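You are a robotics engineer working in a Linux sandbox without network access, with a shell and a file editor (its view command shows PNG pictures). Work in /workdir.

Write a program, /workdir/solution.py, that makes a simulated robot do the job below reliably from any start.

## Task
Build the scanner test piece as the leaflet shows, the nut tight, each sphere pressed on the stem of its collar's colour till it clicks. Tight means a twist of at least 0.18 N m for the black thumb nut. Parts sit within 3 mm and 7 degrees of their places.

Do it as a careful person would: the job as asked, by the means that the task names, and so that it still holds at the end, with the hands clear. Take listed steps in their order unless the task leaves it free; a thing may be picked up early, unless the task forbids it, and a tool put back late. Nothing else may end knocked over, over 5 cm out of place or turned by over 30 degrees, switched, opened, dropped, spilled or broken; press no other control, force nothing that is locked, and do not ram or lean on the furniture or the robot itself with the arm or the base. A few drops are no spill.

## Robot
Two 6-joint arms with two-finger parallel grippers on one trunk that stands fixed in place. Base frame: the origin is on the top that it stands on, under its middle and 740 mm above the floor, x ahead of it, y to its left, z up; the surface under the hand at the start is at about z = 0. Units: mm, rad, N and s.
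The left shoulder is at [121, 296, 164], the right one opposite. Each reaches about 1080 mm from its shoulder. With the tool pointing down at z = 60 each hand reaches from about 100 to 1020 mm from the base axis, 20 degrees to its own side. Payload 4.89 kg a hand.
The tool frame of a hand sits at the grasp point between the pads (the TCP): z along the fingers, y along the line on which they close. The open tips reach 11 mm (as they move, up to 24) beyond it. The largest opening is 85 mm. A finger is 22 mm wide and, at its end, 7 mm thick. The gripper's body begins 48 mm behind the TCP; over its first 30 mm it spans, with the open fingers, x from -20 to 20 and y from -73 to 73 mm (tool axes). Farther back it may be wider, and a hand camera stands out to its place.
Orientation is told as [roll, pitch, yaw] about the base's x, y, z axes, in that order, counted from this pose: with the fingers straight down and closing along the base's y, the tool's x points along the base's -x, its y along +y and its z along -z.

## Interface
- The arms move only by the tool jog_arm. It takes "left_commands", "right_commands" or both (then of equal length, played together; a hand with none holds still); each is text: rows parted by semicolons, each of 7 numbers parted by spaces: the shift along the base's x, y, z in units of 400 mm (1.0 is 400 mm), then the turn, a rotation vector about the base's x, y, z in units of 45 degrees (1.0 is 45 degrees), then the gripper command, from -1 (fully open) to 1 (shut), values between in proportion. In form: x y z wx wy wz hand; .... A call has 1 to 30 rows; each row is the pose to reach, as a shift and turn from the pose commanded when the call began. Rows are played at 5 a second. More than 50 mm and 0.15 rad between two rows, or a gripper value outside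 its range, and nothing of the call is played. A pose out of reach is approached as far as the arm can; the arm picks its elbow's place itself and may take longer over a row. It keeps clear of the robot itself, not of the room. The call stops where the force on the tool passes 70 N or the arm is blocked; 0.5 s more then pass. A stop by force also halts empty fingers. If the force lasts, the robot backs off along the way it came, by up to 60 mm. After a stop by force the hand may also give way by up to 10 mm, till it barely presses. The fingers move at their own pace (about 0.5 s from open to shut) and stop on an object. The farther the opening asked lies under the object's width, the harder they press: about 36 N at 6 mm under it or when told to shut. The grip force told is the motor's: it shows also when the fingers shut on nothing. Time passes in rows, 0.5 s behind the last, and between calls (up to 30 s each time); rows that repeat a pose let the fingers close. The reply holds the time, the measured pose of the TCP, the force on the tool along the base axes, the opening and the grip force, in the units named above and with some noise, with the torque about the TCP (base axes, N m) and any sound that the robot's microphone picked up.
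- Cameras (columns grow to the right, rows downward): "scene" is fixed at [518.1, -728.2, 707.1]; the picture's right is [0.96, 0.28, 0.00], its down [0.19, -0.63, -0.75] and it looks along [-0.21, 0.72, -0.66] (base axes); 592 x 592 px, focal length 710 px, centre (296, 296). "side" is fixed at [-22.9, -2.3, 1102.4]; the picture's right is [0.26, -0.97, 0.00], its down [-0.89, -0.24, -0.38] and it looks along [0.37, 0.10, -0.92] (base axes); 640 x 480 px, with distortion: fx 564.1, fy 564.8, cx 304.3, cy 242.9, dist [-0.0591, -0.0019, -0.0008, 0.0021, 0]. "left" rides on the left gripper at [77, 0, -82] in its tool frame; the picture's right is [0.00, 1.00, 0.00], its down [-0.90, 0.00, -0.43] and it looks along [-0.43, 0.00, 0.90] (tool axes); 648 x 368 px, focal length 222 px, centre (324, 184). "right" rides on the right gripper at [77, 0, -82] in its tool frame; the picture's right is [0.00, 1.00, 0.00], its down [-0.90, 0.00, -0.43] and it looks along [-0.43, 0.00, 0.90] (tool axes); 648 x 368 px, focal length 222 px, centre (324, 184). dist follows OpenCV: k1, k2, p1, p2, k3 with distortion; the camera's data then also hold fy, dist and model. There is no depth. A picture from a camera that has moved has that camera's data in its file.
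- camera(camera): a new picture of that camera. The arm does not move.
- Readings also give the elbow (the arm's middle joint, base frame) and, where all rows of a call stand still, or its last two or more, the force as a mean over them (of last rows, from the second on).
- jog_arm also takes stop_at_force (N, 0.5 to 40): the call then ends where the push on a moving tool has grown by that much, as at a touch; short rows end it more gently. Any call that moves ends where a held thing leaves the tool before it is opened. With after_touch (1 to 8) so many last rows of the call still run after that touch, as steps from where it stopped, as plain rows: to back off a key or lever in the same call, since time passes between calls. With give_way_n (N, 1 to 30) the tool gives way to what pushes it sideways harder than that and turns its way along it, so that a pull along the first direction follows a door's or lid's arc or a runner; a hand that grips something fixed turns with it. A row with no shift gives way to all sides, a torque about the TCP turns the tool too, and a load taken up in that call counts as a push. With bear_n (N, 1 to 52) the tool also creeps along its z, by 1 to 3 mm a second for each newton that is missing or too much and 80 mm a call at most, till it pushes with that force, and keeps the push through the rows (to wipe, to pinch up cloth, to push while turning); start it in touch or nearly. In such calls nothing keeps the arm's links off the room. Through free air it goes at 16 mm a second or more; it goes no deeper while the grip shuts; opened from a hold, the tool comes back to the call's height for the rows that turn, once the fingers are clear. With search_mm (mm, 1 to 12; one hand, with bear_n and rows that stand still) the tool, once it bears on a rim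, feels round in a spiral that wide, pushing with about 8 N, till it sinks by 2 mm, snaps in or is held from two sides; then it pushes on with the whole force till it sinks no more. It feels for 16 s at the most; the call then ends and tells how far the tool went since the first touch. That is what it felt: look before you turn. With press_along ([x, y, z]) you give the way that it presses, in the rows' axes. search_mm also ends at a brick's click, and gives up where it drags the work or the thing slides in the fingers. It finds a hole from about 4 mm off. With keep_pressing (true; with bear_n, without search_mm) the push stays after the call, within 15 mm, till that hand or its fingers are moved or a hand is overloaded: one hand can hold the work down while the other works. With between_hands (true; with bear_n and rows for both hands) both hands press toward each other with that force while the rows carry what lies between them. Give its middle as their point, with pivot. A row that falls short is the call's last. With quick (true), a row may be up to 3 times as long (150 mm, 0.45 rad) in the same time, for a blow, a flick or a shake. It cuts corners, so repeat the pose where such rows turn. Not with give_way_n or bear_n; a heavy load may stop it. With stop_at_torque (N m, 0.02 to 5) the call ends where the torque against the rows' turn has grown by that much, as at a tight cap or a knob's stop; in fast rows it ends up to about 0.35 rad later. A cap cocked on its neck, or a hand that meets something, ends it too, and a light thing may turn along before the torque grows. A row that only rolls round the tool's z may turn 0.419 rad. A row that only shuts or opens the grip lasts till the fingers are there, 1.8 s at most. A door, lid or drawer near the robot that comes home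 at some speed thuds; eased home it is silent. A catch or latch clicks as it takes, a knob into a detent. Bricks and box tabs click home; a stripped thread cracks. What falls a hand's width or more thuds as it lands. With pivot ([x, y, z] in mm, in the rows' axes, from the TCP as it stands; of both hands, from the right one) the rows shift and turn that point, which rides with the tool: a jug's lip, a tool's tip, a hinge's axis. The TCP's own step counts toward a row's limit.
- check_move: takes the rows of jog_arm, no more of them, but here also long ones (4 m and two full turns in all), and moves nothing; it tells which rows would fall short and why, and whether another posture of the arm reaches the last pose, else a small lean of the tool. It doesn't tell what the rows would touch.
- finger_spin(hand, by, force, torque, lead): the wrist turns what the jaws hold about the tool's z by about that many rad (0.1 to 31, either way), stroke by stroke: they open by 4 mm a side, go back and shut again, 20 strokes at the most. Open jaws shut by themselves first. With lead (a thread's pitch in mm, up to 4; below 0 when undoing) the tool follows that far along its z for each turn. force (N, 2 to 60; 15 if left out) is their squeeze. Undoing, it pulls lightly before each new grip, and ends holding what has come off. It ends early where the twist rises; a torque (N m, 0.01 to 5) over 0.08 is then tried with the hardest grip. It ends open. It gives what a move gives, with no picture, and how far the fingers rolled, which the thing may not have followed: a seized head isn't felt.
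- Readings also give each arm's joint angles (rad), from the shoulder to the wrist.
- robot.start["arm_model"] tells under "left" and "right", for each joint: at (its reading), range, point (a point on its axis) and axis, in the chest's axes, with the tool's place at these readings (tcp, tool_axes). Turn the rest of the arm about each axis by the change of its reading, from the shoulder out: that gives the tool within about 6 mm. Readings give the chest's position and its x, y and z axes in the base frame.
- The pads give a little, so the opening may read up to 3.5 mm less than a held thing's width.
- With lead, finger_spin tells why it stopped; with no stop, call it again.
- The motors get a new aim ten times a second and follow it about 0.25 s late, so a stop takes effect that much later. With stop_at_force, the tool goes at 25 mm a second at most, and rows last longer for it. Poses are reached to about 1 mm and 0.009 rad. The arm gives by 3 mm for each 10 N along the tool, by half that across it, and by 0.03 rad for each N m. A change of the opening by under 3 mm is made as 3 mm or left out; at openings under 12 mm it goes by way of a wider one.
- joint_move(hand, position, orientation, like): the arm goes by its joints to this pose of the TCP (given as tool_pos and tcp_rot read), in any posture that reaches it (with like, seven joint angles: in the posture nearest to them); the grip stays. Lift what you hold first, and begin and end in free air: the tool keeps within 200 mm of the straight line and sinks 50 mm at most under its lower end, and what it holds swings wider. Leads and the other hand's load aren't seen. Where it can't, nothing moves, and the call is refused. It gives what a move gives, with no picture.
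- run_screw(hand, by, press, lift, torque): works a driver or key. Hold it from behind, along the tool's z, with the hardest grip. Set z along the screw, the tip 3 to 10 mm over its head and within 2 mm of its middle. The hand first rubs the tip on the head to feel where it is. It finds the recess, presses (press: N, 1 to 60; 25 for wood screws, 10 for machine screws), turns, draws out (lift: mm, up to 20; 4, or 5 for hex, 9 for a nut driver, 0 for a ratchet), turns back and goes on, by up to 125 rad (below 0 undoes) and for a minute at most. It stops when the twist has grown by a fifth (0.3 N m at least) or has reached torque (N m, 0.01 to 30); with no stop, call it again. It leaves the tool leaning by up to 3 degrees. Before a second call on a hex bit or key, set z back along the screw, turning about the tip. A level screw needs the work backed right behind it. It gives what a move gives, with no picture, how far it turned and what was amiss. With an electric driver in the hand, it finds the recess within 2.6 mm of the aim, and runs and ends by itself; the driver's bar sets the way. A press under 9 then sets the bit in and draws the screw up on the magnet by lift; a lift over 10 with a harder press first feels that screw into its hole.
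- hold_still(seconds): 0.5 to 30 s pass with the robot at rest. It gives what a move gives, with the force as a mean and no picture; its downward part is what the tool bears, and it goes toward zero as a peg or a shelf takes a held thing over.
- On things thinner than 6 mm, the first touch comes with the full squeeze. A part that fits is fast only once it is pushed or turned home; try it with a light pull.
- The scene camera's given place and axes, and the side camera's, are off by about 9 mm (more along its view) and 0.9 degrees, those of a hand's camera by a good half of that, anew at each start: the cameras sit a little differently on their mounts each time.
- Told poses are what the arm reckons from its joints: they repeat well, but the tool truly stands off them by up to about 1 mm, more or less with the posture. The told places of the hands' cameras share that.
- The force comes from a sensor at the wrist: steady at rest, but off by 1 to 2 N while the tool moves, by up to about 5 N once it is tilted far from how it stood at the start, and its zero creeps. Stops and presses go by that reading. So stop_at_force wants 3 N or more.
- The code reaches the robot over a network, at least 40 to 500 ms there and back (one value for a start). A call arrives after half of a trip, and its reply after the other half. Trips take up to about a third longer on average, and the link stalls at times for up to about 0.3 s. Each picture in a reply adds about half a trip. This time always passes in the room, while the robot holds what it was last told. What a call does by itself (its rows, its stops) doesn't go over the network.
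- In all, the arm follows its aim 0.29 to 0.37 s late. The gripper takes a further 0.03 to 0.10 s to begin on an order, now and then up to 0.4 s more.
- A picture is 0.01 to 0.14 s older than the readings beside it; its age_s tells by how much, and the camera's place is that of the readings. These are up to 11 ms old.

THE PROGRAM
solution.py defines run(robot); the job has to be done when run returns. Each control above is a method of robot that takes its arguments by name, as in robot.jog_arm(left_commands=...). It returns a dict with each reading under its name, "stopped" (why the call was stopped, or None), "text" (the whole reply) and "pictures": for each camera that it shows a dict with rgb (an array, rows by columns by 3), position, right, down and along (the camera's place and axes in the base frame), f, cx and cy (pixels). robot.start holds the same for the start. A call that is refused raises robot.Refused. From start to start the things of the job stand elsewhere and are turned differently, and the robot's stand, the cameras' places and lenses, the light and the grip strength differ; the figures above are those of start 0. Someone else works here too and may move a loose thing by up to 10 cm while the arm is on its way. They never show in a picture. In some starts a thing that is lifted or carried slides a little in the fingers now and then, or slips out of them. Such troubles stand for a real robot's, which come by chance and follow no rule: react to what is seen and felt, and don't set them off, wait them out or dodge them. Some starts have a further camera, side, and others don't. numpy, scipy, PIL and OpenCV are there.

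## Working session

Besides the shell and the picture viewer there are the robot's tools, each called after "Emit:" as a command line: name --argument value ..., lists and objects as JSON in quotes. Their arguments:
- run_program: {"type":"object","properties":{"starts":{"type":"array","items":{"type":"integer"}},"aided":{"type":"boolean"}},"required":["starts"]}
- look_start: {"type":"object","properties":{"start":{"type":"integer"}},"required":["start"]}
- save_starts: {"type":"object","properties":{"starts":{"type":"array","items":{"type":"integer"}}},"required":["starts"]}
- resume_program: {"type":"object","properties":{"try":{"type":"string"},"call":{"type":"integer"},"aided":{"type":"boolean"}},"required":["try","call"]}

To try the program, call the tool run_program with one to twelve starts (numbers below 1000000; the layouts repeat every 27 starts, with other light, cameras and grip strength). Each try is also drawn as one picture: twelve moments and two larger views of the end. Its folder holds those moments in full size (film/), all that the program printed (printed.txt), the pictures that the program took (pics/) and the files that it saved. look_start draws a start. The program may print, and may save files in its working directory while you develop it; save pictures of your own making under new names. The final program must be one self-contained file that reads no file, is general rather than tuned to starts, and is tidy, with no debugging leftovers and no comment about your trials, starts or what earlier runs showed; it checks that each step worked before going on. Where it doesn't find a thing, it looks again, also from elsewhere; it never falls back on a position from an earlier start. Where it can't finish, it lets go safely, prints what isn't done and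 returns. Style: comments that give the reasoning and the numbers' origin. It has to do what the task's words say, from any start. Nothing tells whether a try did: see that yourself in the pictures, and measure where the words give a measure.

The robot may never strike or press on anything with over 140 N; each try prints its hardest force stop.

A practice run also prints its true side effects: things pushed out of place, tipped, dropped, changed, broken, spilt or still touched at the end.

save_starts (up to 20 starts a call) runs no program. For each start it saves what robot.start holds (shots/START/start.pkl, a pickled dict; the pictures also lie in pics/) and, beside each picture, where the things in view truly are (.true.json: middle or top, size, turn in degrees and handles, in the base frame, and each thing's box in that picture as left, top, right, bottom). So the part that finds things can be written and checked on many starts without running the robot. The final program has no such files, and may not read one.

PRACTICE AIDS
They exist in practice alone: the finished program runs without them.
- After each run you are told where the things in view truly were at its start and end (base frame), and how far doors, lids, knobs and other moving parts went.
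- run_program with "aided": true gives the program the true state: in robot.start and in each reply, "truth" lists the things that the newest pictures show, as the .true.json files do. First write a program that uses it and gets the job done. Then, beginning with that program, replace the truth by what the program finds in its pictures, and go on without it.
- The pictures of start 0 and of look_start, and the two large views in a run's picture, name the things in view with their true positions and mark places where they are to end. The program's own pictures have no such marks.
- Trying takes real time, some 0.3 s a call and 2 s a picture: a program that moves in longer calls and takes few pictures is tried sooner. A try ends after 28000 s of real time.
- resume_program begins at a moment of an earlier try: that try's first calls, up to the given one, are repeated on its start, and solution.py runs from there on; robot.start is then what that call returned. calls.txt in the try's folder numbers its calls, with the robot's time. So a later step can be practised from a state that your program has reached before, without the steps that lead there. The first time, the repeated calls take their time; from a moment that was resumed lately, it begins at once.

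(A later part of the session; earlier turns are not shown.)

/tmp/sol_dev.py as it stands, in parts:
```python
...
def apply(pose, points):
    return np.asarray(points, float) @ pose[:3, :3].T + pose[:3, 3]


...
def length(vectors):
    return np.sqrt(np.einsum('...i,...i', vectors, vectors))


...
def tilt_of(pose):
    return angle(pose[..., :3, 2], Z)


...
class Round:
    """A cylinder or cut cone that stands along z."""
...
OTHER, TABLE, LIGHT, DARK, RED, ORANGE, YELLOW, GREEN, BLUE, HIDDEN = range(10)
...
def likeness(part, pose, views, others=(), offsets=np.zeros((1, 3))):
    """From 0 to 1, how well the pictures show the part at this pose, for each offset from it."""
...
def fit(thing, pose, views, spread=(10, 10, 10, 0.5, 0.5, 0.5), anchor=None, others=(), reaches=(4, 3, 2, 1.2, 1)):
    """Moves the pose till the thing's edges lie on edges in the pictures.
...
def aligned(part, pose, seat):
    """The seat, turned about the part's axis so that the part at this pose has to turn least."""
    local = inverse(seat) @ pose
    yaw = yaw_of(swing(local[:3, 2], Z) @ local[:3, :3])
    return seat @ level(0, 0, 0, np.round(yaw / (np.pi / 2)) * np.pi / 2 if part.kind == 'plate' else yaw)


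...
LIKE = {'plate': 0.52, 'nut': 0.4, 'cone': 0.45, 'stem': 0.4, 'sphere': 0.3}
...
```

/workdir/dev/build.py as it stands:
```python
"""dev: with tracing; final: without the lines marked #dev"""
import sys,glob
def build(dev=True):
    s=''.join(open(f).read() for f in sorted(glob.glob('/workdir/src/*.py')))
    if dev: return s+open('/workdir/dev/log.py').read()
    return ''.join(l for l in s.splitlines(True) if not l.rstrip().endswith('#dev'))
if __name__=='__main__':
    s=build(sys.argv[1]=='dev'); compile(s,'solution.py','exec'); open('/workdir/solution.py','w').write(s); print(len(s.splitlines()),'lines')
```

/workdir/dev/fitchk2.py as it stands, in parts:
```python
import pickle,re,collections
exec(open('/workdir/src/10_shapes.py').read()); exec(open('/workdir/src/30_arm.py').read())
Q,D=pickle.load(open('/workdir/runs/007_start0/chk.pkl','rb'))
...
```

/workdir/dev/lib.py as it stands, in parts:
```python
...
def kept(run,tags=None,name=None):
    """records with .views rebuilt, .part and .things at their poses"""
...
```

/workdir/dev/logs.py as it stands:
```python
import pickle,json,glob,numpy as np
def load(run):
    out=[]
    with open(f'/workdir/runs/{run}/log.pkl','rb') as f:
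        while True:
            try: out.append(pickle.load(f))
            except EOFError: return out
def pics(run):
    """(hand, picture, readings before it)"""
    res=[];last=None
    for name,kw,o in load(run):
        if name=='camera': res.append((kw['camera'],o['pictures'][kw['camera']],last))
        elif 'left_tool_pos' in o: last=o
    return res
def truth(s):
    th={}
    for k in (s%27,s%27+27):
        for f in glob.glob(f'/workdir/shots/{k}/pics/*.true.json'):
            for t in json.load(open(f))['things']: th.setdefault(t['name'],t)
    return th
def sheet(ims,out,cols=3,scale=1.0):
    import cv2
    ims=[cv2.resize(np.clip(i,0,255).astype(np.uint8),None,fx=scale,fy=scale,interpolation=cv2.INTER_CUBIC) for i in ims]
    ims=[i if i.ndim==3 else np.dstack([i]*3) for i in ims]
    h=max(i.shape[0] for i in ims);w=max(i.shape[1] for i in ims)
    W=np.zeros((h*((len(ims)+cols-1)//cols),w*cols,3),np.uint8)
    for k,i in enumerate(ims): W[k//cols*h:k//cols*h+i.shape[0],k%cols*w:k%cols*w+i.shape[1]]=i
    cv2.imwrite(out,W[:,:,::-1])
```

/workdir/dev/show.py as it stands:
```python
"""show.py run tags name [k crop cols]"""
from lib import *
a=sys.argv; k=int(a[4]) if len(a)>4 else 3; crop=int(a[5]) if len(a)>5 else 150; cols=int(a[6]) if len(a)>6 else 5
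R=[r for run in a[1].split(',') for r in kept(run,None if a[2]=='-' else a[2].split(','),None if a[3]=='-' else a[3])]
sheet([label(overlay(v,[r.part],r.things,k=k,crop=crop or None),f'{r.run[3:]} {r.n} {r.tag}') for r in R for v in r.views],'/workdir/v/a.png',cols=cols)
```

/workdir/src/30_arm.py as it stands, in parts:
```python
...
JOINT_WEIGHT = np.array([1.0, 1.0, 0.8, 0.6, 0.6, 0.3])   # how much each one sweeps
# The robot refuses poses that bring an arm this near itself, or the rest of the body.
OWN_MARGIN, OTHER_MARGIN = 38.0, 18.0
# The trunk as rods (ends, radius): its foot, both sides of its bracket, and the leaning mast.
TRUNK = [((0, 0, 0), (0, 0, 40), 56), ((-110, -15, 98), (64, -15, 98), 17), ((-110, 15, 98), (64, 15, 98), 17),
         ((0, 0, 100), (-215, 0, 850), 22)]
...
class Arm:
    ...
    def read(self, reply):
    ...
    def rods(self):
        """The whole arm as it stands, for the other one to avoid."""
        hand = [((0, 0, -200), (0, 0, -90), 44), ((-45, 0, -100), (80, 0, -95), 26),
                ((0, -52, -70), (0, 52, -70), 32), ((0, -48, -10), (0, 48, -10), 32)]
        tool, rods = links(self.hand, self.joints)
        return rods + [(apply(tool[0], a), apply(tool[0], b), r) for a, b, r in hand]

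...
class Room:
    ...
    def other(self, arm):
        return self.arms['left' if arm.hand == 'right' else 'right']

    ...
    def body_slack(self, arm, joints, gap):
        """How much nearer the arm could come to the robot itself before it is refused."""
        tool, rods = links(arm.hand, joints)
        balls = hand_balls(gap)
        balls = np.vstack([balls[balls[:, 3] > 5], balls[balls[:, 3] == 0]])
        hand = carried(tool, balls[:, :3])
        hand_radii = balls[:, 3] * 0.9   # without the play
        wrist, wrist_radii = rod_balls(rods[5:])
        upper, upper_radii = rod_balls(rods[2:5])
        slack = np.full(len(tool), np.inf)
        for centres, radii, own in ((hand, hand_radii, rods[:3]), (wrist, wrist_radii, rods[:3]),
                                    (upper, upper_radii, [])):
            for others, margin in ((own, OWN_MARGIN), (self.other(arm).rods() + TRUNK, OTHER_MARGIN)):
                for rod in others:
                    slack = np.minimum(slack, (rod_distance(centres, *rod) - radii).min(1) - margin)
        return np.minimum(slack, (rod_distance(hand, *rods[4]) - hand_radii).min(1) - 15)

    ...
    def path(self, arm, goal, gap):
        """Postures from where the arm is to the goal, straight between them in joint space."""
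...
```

```bash
cd /workdir && python3 - <<'E'
p='src/30_arm.py'; s=open(p).read()
s=s.replace("""# The robot refuses poses that bring an arm this near itself, or the rest of the body.
OWN_MARGIN, OTHER_MARGIN = 38.0, 18.0""","""# The robot refuses poses that bring an arm this near itself, the other arm or the trunk.
OWN_MARGIN, OTHER_MARGIN, TRUNK_MARGIN = 38.0, 18.0, 10.0""")
s=s.replace("((own, OWN_MARGIN), (self.other(arm).rods() + TRUNK, OTHER_MARGIN))","((own, OWN_MARGIN), (self.other(arm).rods(), OTHER_MARGIN), (TRUNK, TRUNK_MARGIN))")
open(p,'w').write(s)
E
cat > /tmp/a.py <<'E'
import sys; sys.path.insert(0,'/workdir/dev')
from lib import *
import collections
res=collections.defaultdict(list)
for run in sys.argv[1:]:
    R=kept(run,['set'])
    for r in R:
        p=r.part; seat=aligned(p,p.pose,r.base.pose@p.seat)
        if p.kind=='nut': seat=p.pose
        pose=fit(p,seat,r.views,(1.5,1.5,2,0.1,0.1,0.1),others=r.things,reaches=(4,3,2,1.2))
        sc=likeness(p,pose,r.views,r.things)[0]; d=length(apply(pose,p.middle)-apply(seat,p.middle)); t=np.degrees(tilt_of(pose))
        res[p.kind].append((sc,d,t,len(r.views)))
        if d>2.5 or t>5 or sc<0.75*LIKE[p.kind]: print(run,r.n,p.name,len(r.views),'%.2f %.1f %.1f'%(sc,d,t))
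for k,v in res.items(): v=np.array(v); print(k,len(v),'score',np.percentile(v[:,0],[0,50]),'d',np.percentile(v[:,1],[50,90,100]),'tilt',np.percentile(v[:,2],[50,90,100]))
E
python3 /tmp/a.py 014_start0 015_start1 015_start2 015_start3 015_start5 015_start7 015_start8 015_start13 015_start24 2>&1 | tail -40; ls runs | tail -15
```

```text
014_start0 141 cone 1 0.75 2.7 1.4
014_start0 313 blue sphere 1 0.16 0.7 3.8
015_start1 138 cone 1 0.78 5.3 0.6
Traceback (most recent call last):
  File "/tmp/a.py", line 6, in <module>
    R=kept(run,['set'])
  File "/workdir/dev/lib.py", line 48, in kept
    L=load(run); out=[]
  File "/workdir/dev/logs.py", line 4, in load
    with open(f'/workdir/runs/{run}/log.pkl','rb') as f:
         ~~~~^^^^^^^^^^^^^^^^^^^^^^^^^^^^^^^^^^^^^
FileNotFoundError: [Errno 2] No such file or directory: '/workdir/runs/015_start2/log.pkl'
013_start6
014_start0
014_start13
014_start2
014_start5
015_start1
015_start11
015_start12
015_start24
015_start26
015_start3
015_start5
015_start7
015_start8
016_start11
```

```bash
cd /workdir && python3 /tmp/a.py 014_start0 015_start1 014_start2 015_start3 015_start5 015_start7 015_start8 014_start13 015_start24 2>&1 | tail -40; python3 dev/show.py 015_start1 hand,set cone 3 150 4 2>&1 | tail -3; grep -h cone runs/015_start*/trace.txt | grep -E "in hand|set " | cut -c1-150
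```

```text
014_start0 141 cone 1 0.75 2.7 1.4
014_start0 313 blue sphere 1 0.16 0.7 3.8
015_start1 138 cone 1 0.78 5.3 0.6
014_start2 216 cone 1 0.78 3.2 0.1
014_start2 449 blue sphere 1 0.17 0.8 5.1
015_start3 188 cone 1 0.75 2.9 0.2
015_start3 214 red stem 1 0.23 1.4 2.6
015_start3 288 red sphere 1 0.01 0.8 1.1
015_start3 293 red sphere 2 0.01 1.8 1.4
015_start3 317 red sphere 1 0.00 1.8 2.6
015_start3 321 red sphere 2 0.00 0.1 0.1
015_start3 402 red sphere 1 0.00 0.3 0.2
015_start3 406 red sphere 2 0.00 0.3 0.1
015_start5 135 cone 1 0.77 3.3 0.5
015_start7 142 cone 1 0.77 4.4 0.9
015_start8 143 cone 1 0.76 3.0 0.9
014_start13 153 cone 1 0.75 5.1 0.2
015_start24 152 cone 1 0.75 5.0 3.6
015_start24 156 cone 2 0.69 3.0 1.6
plate 27 score [0.49 0.65] d [0.68 1.56 1.94] tilt [0.99 2.17 2.56]
nut 18 score [0.35 0.42] d [0.14 0.31 0.35] tilt [2.36 2.92 3.14]
cone 12 score [0.68 0.75] d [3.13 5.09 5.26] tilt [0.93 2.13 3.58]
stem 36 score [0.23 0.63] d [0.73 1.3  1.36] tilt [0.71 1.41 2.63]
sphere 40 score [0.   0.44] d [0.56 1.29 1.83] tilt [1.03 2.07 5.08]
128 401s in hand cone 0.67 [0.67 0.67] [ 0.42  0.21 -1.62] [-0.06 -0.54 -0.04]
138 414s set cone 0.78 [ 0.63 -0.41  5.19]
143 424s set cone 0.7 [-0.19 -0.12  2.08]
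132 413s in hand cone 0.67 [0.64 0.67] [ 1.32  0.15 -0.99] [-0.   -0.41 -0.  ]
142 425s set cone 0.7 [ 0.03 -0.41  5.7 ]
146 431s set cone 0.6 [-0.37 -0.6   2.16]
132 418s in hand cone 0.65 [0.65 0.65] [ 0.34  0.15 -0.37] [ 0.03  1.07 -0.  ]
140 429s set cone 0.72 [ 0.08 -0.7   2.58]
133 400s in hand cone 0.58 [0.57 0.58] [ 0.9  -0.21 -1.33] [0.01 0.19 0.01]
152 438s set cone 0.73 [-0.08 -0.52  4.48]
156 442s set cone 0.7 [-0.4   0.46  2.59]
139 423s in hand cone 0.6 [0.6 0.6] [ 0.26 -0.11  0.14] [ 0.13  0.27 -0.  ]
145 431s set cone 0.77 [ 0.56 -0.31  2.26]
178 495s in hand cone 0.57 [0.57 0.57] [ 0.79 -0.05 -1.18] [ 0.05 -2.17  0.03]
188 508s set cone 0.75 [ 0.26 -0.09  2.87]
129 406s in hand cone 0.62 [0.62 0.62] [ 0.32  0.54 -0.36] [ 0.03  0.97 -0.  ]
135 414s set cone 0.77 [ 0.11 -0.57  2.8 ]
134 409s in hand cone 0.57 [0.57 0.57] [ 0.05 -0.1  -0.06] [-0.1   0.82  0.  ]
142 419s set cone 0.76 [ 0.42 -0.82  3.33]
133 429s in hand cone 0.58 [0.58 0.58] [ 0.17 -0.3   0.8 ] [-0.39  1.89  0.12]
143 442s set cone 0.76 [-0.46  0.54  2.04]
```

```bash
cd /workdir && python3 - <<'E'
import json,glob
for s in (0,1,2,3,5):
    j=json.load(open(f'shots/{s}/pics/000_scene.true.json'))
    for t in (j if isinstance(j,list) else j.get('things',j)):
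        if 'cone' in json.dumps(t): print(s,json.dumps(t)[:300])
E
python3 dev/show.py 015_start1 set,inspect cone 4 170 3; tail -5 runs/015_start1/printed.txt
```

```text
0 {"name": "gauge cone", "centre": [216.0, -196.0, 27.0], "size": [40.0, 40.0, 44.0], "yaw": -38.0, "tilt": 17, "foot_top_z": [-2.0, 56.0], "box": [178, 375, 211, 414]}
1 {"name": "gauge cone", "centre": [170.0, -277.0, 27.0], "size": [40.0, 40.0, 44.0], "yaw": -87.0, "tilt": 16, "foot_top_z": [0.0, 54.0], "box": [152, 453, 187, 491]}
2 {"name": "gauge cone", "centre": [273.0, -282.0, 30.0], "size": [40.0, 40.0, 44.0], "yaw": 37.0, "tilt": 0, "foot_top_z": [8.0, 53.0], "box": [218, 360, 240, 387]}
3 {"name": "gauge cone", "centre": [181.0, -338.0, 30.0], "size": [40.0, 40.0, 44.0], "yaw": 168.0, "tilt": 0, "foot_top_z": [8.0, 53.0], "box": [378, 452, 394, 492]}
5 {"name": "gauge cone", "centre": [294.0, -236.0, 30.0], "size": [40.0, 40.0, 44.0], "yaw": 25.0, "tilt": 0, "foot_top_z": [8.0, 53.0], "box": [310, 328, 330, 353]}
The test piece is built.
```

View /workdir/v/a.png

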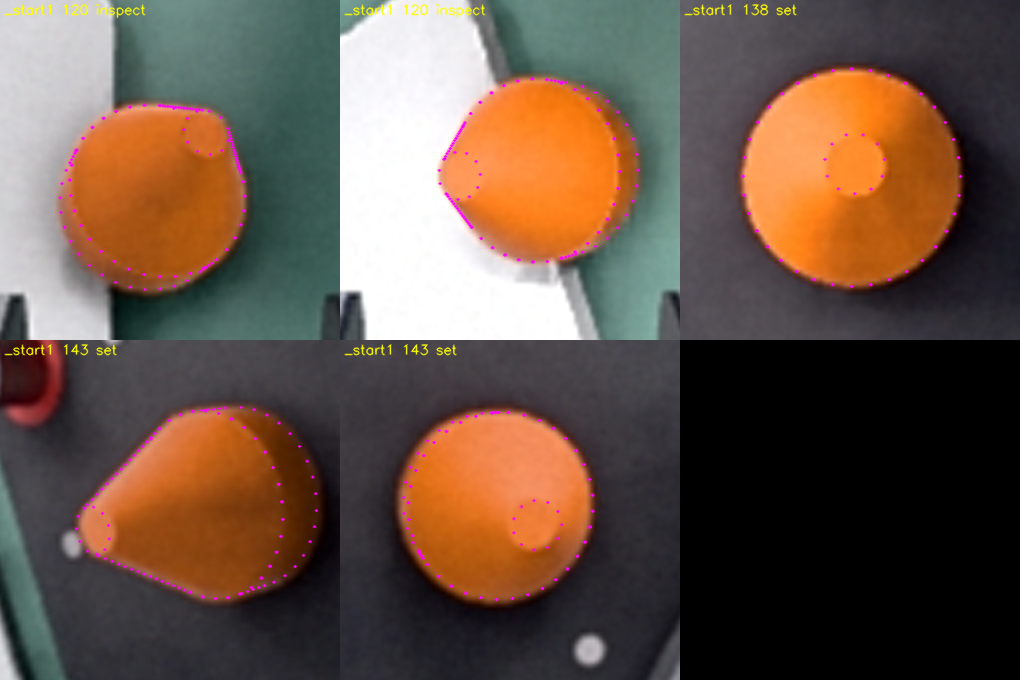

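```bash
cd /workdir && cat > /tmp/a.py <<'E'
import sys; sys.path.insert(0,'/workdir/dev')
from lib import *
R=[r for run in ['014_start0','015_start1','014_start2','015_start3','015_start5','015_start7','015_start8','014_start13','015_start24'] for r in kept(run,['set'],'cone')]
def ev(r0,h,r1,H):
    out=[];dz=[]
    for r in R:
        p=r.part; p.pieces=[Round(r0,0,h,ORANGE),Round(r0,h,H,ORANGE,top_radius=r1)]
        seat=r.base.pose@p.seat
        pose=fit(p,seat,r.views,(1,1,0,0,0,0),others=r.things,reaches=(2,1.2))
        out.append(likeness(p,pose,r.views,r.things)[0])
        dz.append(fit(p,pose,r.views,(1,1,3,0,0,0),others=r.things,reaches=(2,1.2))[2,3]-23)
    two=[len(r.views)==2 for r in R]
    print(r0,h,r1,H,'%.3f two %.3f'%(np.mean(out),np.mean(np.array(out)[two])),'dz',np.round(np.mean(dz),2),np.array(dz)[two])
for a in [(19.8,12,4.4,44),(20,14,4.4,44),(20,14,4.4,45),(20.2,14,4.4,45),(20,15,4.4,45),(20.2,13,4.4,45),(20,14,4.8,45),(20,14,4,45),(20.2,14,4.4,46),(20.3,14,4.8,45)]: ev(*a)
E
python3 /tmp/a.py
```

```text
19.8 12 4.4 44 0.672 two 0.665 dz 3.29 [1.99 0.83 2.52]
20 14 4.4 44 0.740 two 0.716 dz 1.21 [0.67 0.62 0.84]
20 14 4.4 45 0.746 two 0.723 dz 0.95 [0.34 0.11 0.55]
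20.2 14 4.4 45 0.760 two 0.742 dz 0.18 [0.18 0.07 0.24]
20 15 4.4 45 0.742 two 0.714 dz 0.38 [-0.06 -0.1  -0.07]
20.2 13 4.4 45 0.756 two 0.743 dz 0.75 [0.69 0.52 0.93]
20 14 4.8 45 0.745 two 0.722 dz 0.74 [ 0.06 -0.21  0.34]
20 14 4 45 0.739 two 0.716 dz 1.11 [0.55 0.39 0.73]
20.2 14 4.4 46 0.759 two 0.740 dz -0.1 [-0.2  -0.31  0.02]
20.3 14 4.8 45 0.762 two 0.752 dz -0.42 [-0.22 -0.18 -0.08]
```

```bash
cd /workdir && grep -h -E "^[0-9]+ [0-9]+s stem " runs/01[45]*/trace.txt | awk '{print $4,$5}' | sort -k2 -n | head -12 | tr '\n' ';'; echo; for k in plate nut cone stem sphere; do echo $k inhand $(grep -h -E "in hand.*$k" runs/01[45]*/trace.txt | sed -E "s/.*$k ([0-9.]+).*/\1/" | sort -n | head -5) pregrasp $(grep -h -E "pregrasp.*$k" runs/01[45]*/trace.txt | sed -E "s/.*$k ([0-9.]+).*/\1/" | sort -n | head -5); done; grep -h " lower " runs/01[45]*/trace.txt | grep False | head; grep -h -A3 "in hand.*sphere" runs/015_start7/trace.txt | head -0; grep -h -E "lower|press" runs/015_start7/trace.txt | tail -22
```

```text
True 0.01;True 0.01;True 0.03;True 0.42;False 0.46;True 0.46;False 0.48;True 0.5;True 0.5;True 0.51;True 0.52;True 0.53;
plate inhand 0.41 0.46 0.49 0.51 0.52 pregrasp 0.43 0.46 0.5 0.51 0.51
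nut inhand 0.34 0.41 0.42 0.42 0.42 pregrasp 0.35 0.46 0.47 0.57 0.58
cone inhand 0.57 0.57 0.58 0.58 0.6 pregrasp 0.73 0.75 0.75 0.75 0.75
stem inhand 0.3 0.34 0.34 0.35 0.35 pregrasp 0.28 0.31 0.33 0.36 0.37
sphere inhand 0.16 0.22 0.27 0.27 0.32 pregrasp 0.11 0.19 0.23 0.3 0.34
166 459s lower 5 [-2.56 -3.13 -2.49] [-0.7  0.5  0.9] False
160 456s lower 7 [-0.19  0.7  -0.19] [-1.3  0.5  5.7] False
282 680s lower 5 [ 0.03 -0.49 -2.96] [-0.4  0.7  0.2] False
311 743s lower 5 [ 0.01  0.05 -2.67] [ 0.3 -0.2 -0. ] False
396 917s lower 5 [-0.24  0.13 -3.43] [ 0.1 -0.   0.2] False
70 147s lower 5 [-0.53 -0.47 17.34] [ 0.2  0.5 -0.2] True
72 151s lower 5 [-0.63 -0.37  1.14] [-1.  -0.7  0.5] True
89 179s lower 5 [ 0.06  0.2  -0.47] [-0.6 -0.4  0.6] True
107 211s lower 5 [ 0.13 -0.03 -0.27] [0.  0.2 0.4] True
136 412s lower 5 [ 0.2  -0.34 10.52] [ 0.5 -0.8 -0.7] True
138 415s lower 5 [ 0.6  -0.44  1.32] [-0.2 -0.7  0.9] True
157 449s lower 5 [ 0.12 -0.3  16.15] [-0.2 -0.2 -0.2] True
159 453s lower 5 [ 0.12 -0.3   0.85] [ 0.3 -0.4  0.9] True
176 484s lower 5 [ 0.24 -0.05 -0.47] [-0.1  0.1  0.7] True
193 514s lower 5 [ 0.04 -0.12  1.41] [ 0.1 -0.1  1.7] True
210 545s lower 5 [ 0.37 -0.55  0.78] [-0.1  0.3  1.2] True
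229 578s lower 5 [-0.59  0.05  2.18] [-0.3  0.1  2.1] True
230 580s press 16 [252.8 126.9  90.3] [-1.3  1.2 -1. ] 1 True
247 611s lower 5 [-0.58 -0.04  2.08] [ 0.4 -0.2  1.7] True
248 613s press 16 [451.5 141.8 111.8] [-0.5 -0.6  5.6] 0 True
249 616s press 24 [451.  140.8 109.7] [-0.5 -0.9  2.9] 1 True
268 654s lower 5 [ 0.36 -0.16  1.3 ] [ 0.2 -0.1  0.3] True
269 657s press 16 [241.9  13.6 143.9] [-0.3  0.4  2.3] 0 True
270 660s press 24 [241.9  13.6 142.2] [-0.9 -0.1 21.3] 1 False
288 691s lower 5 [ 0.2 -0.2  1.4] [-0.3  0.1  1. ] True
289 694s press 16 [447.    8.8 159.4] [-0.1  0.7 15.2] 0 False
290 696s press 24 [446.6   8.3 158.3] [-1.1  1.4 22.6] 1 False
```

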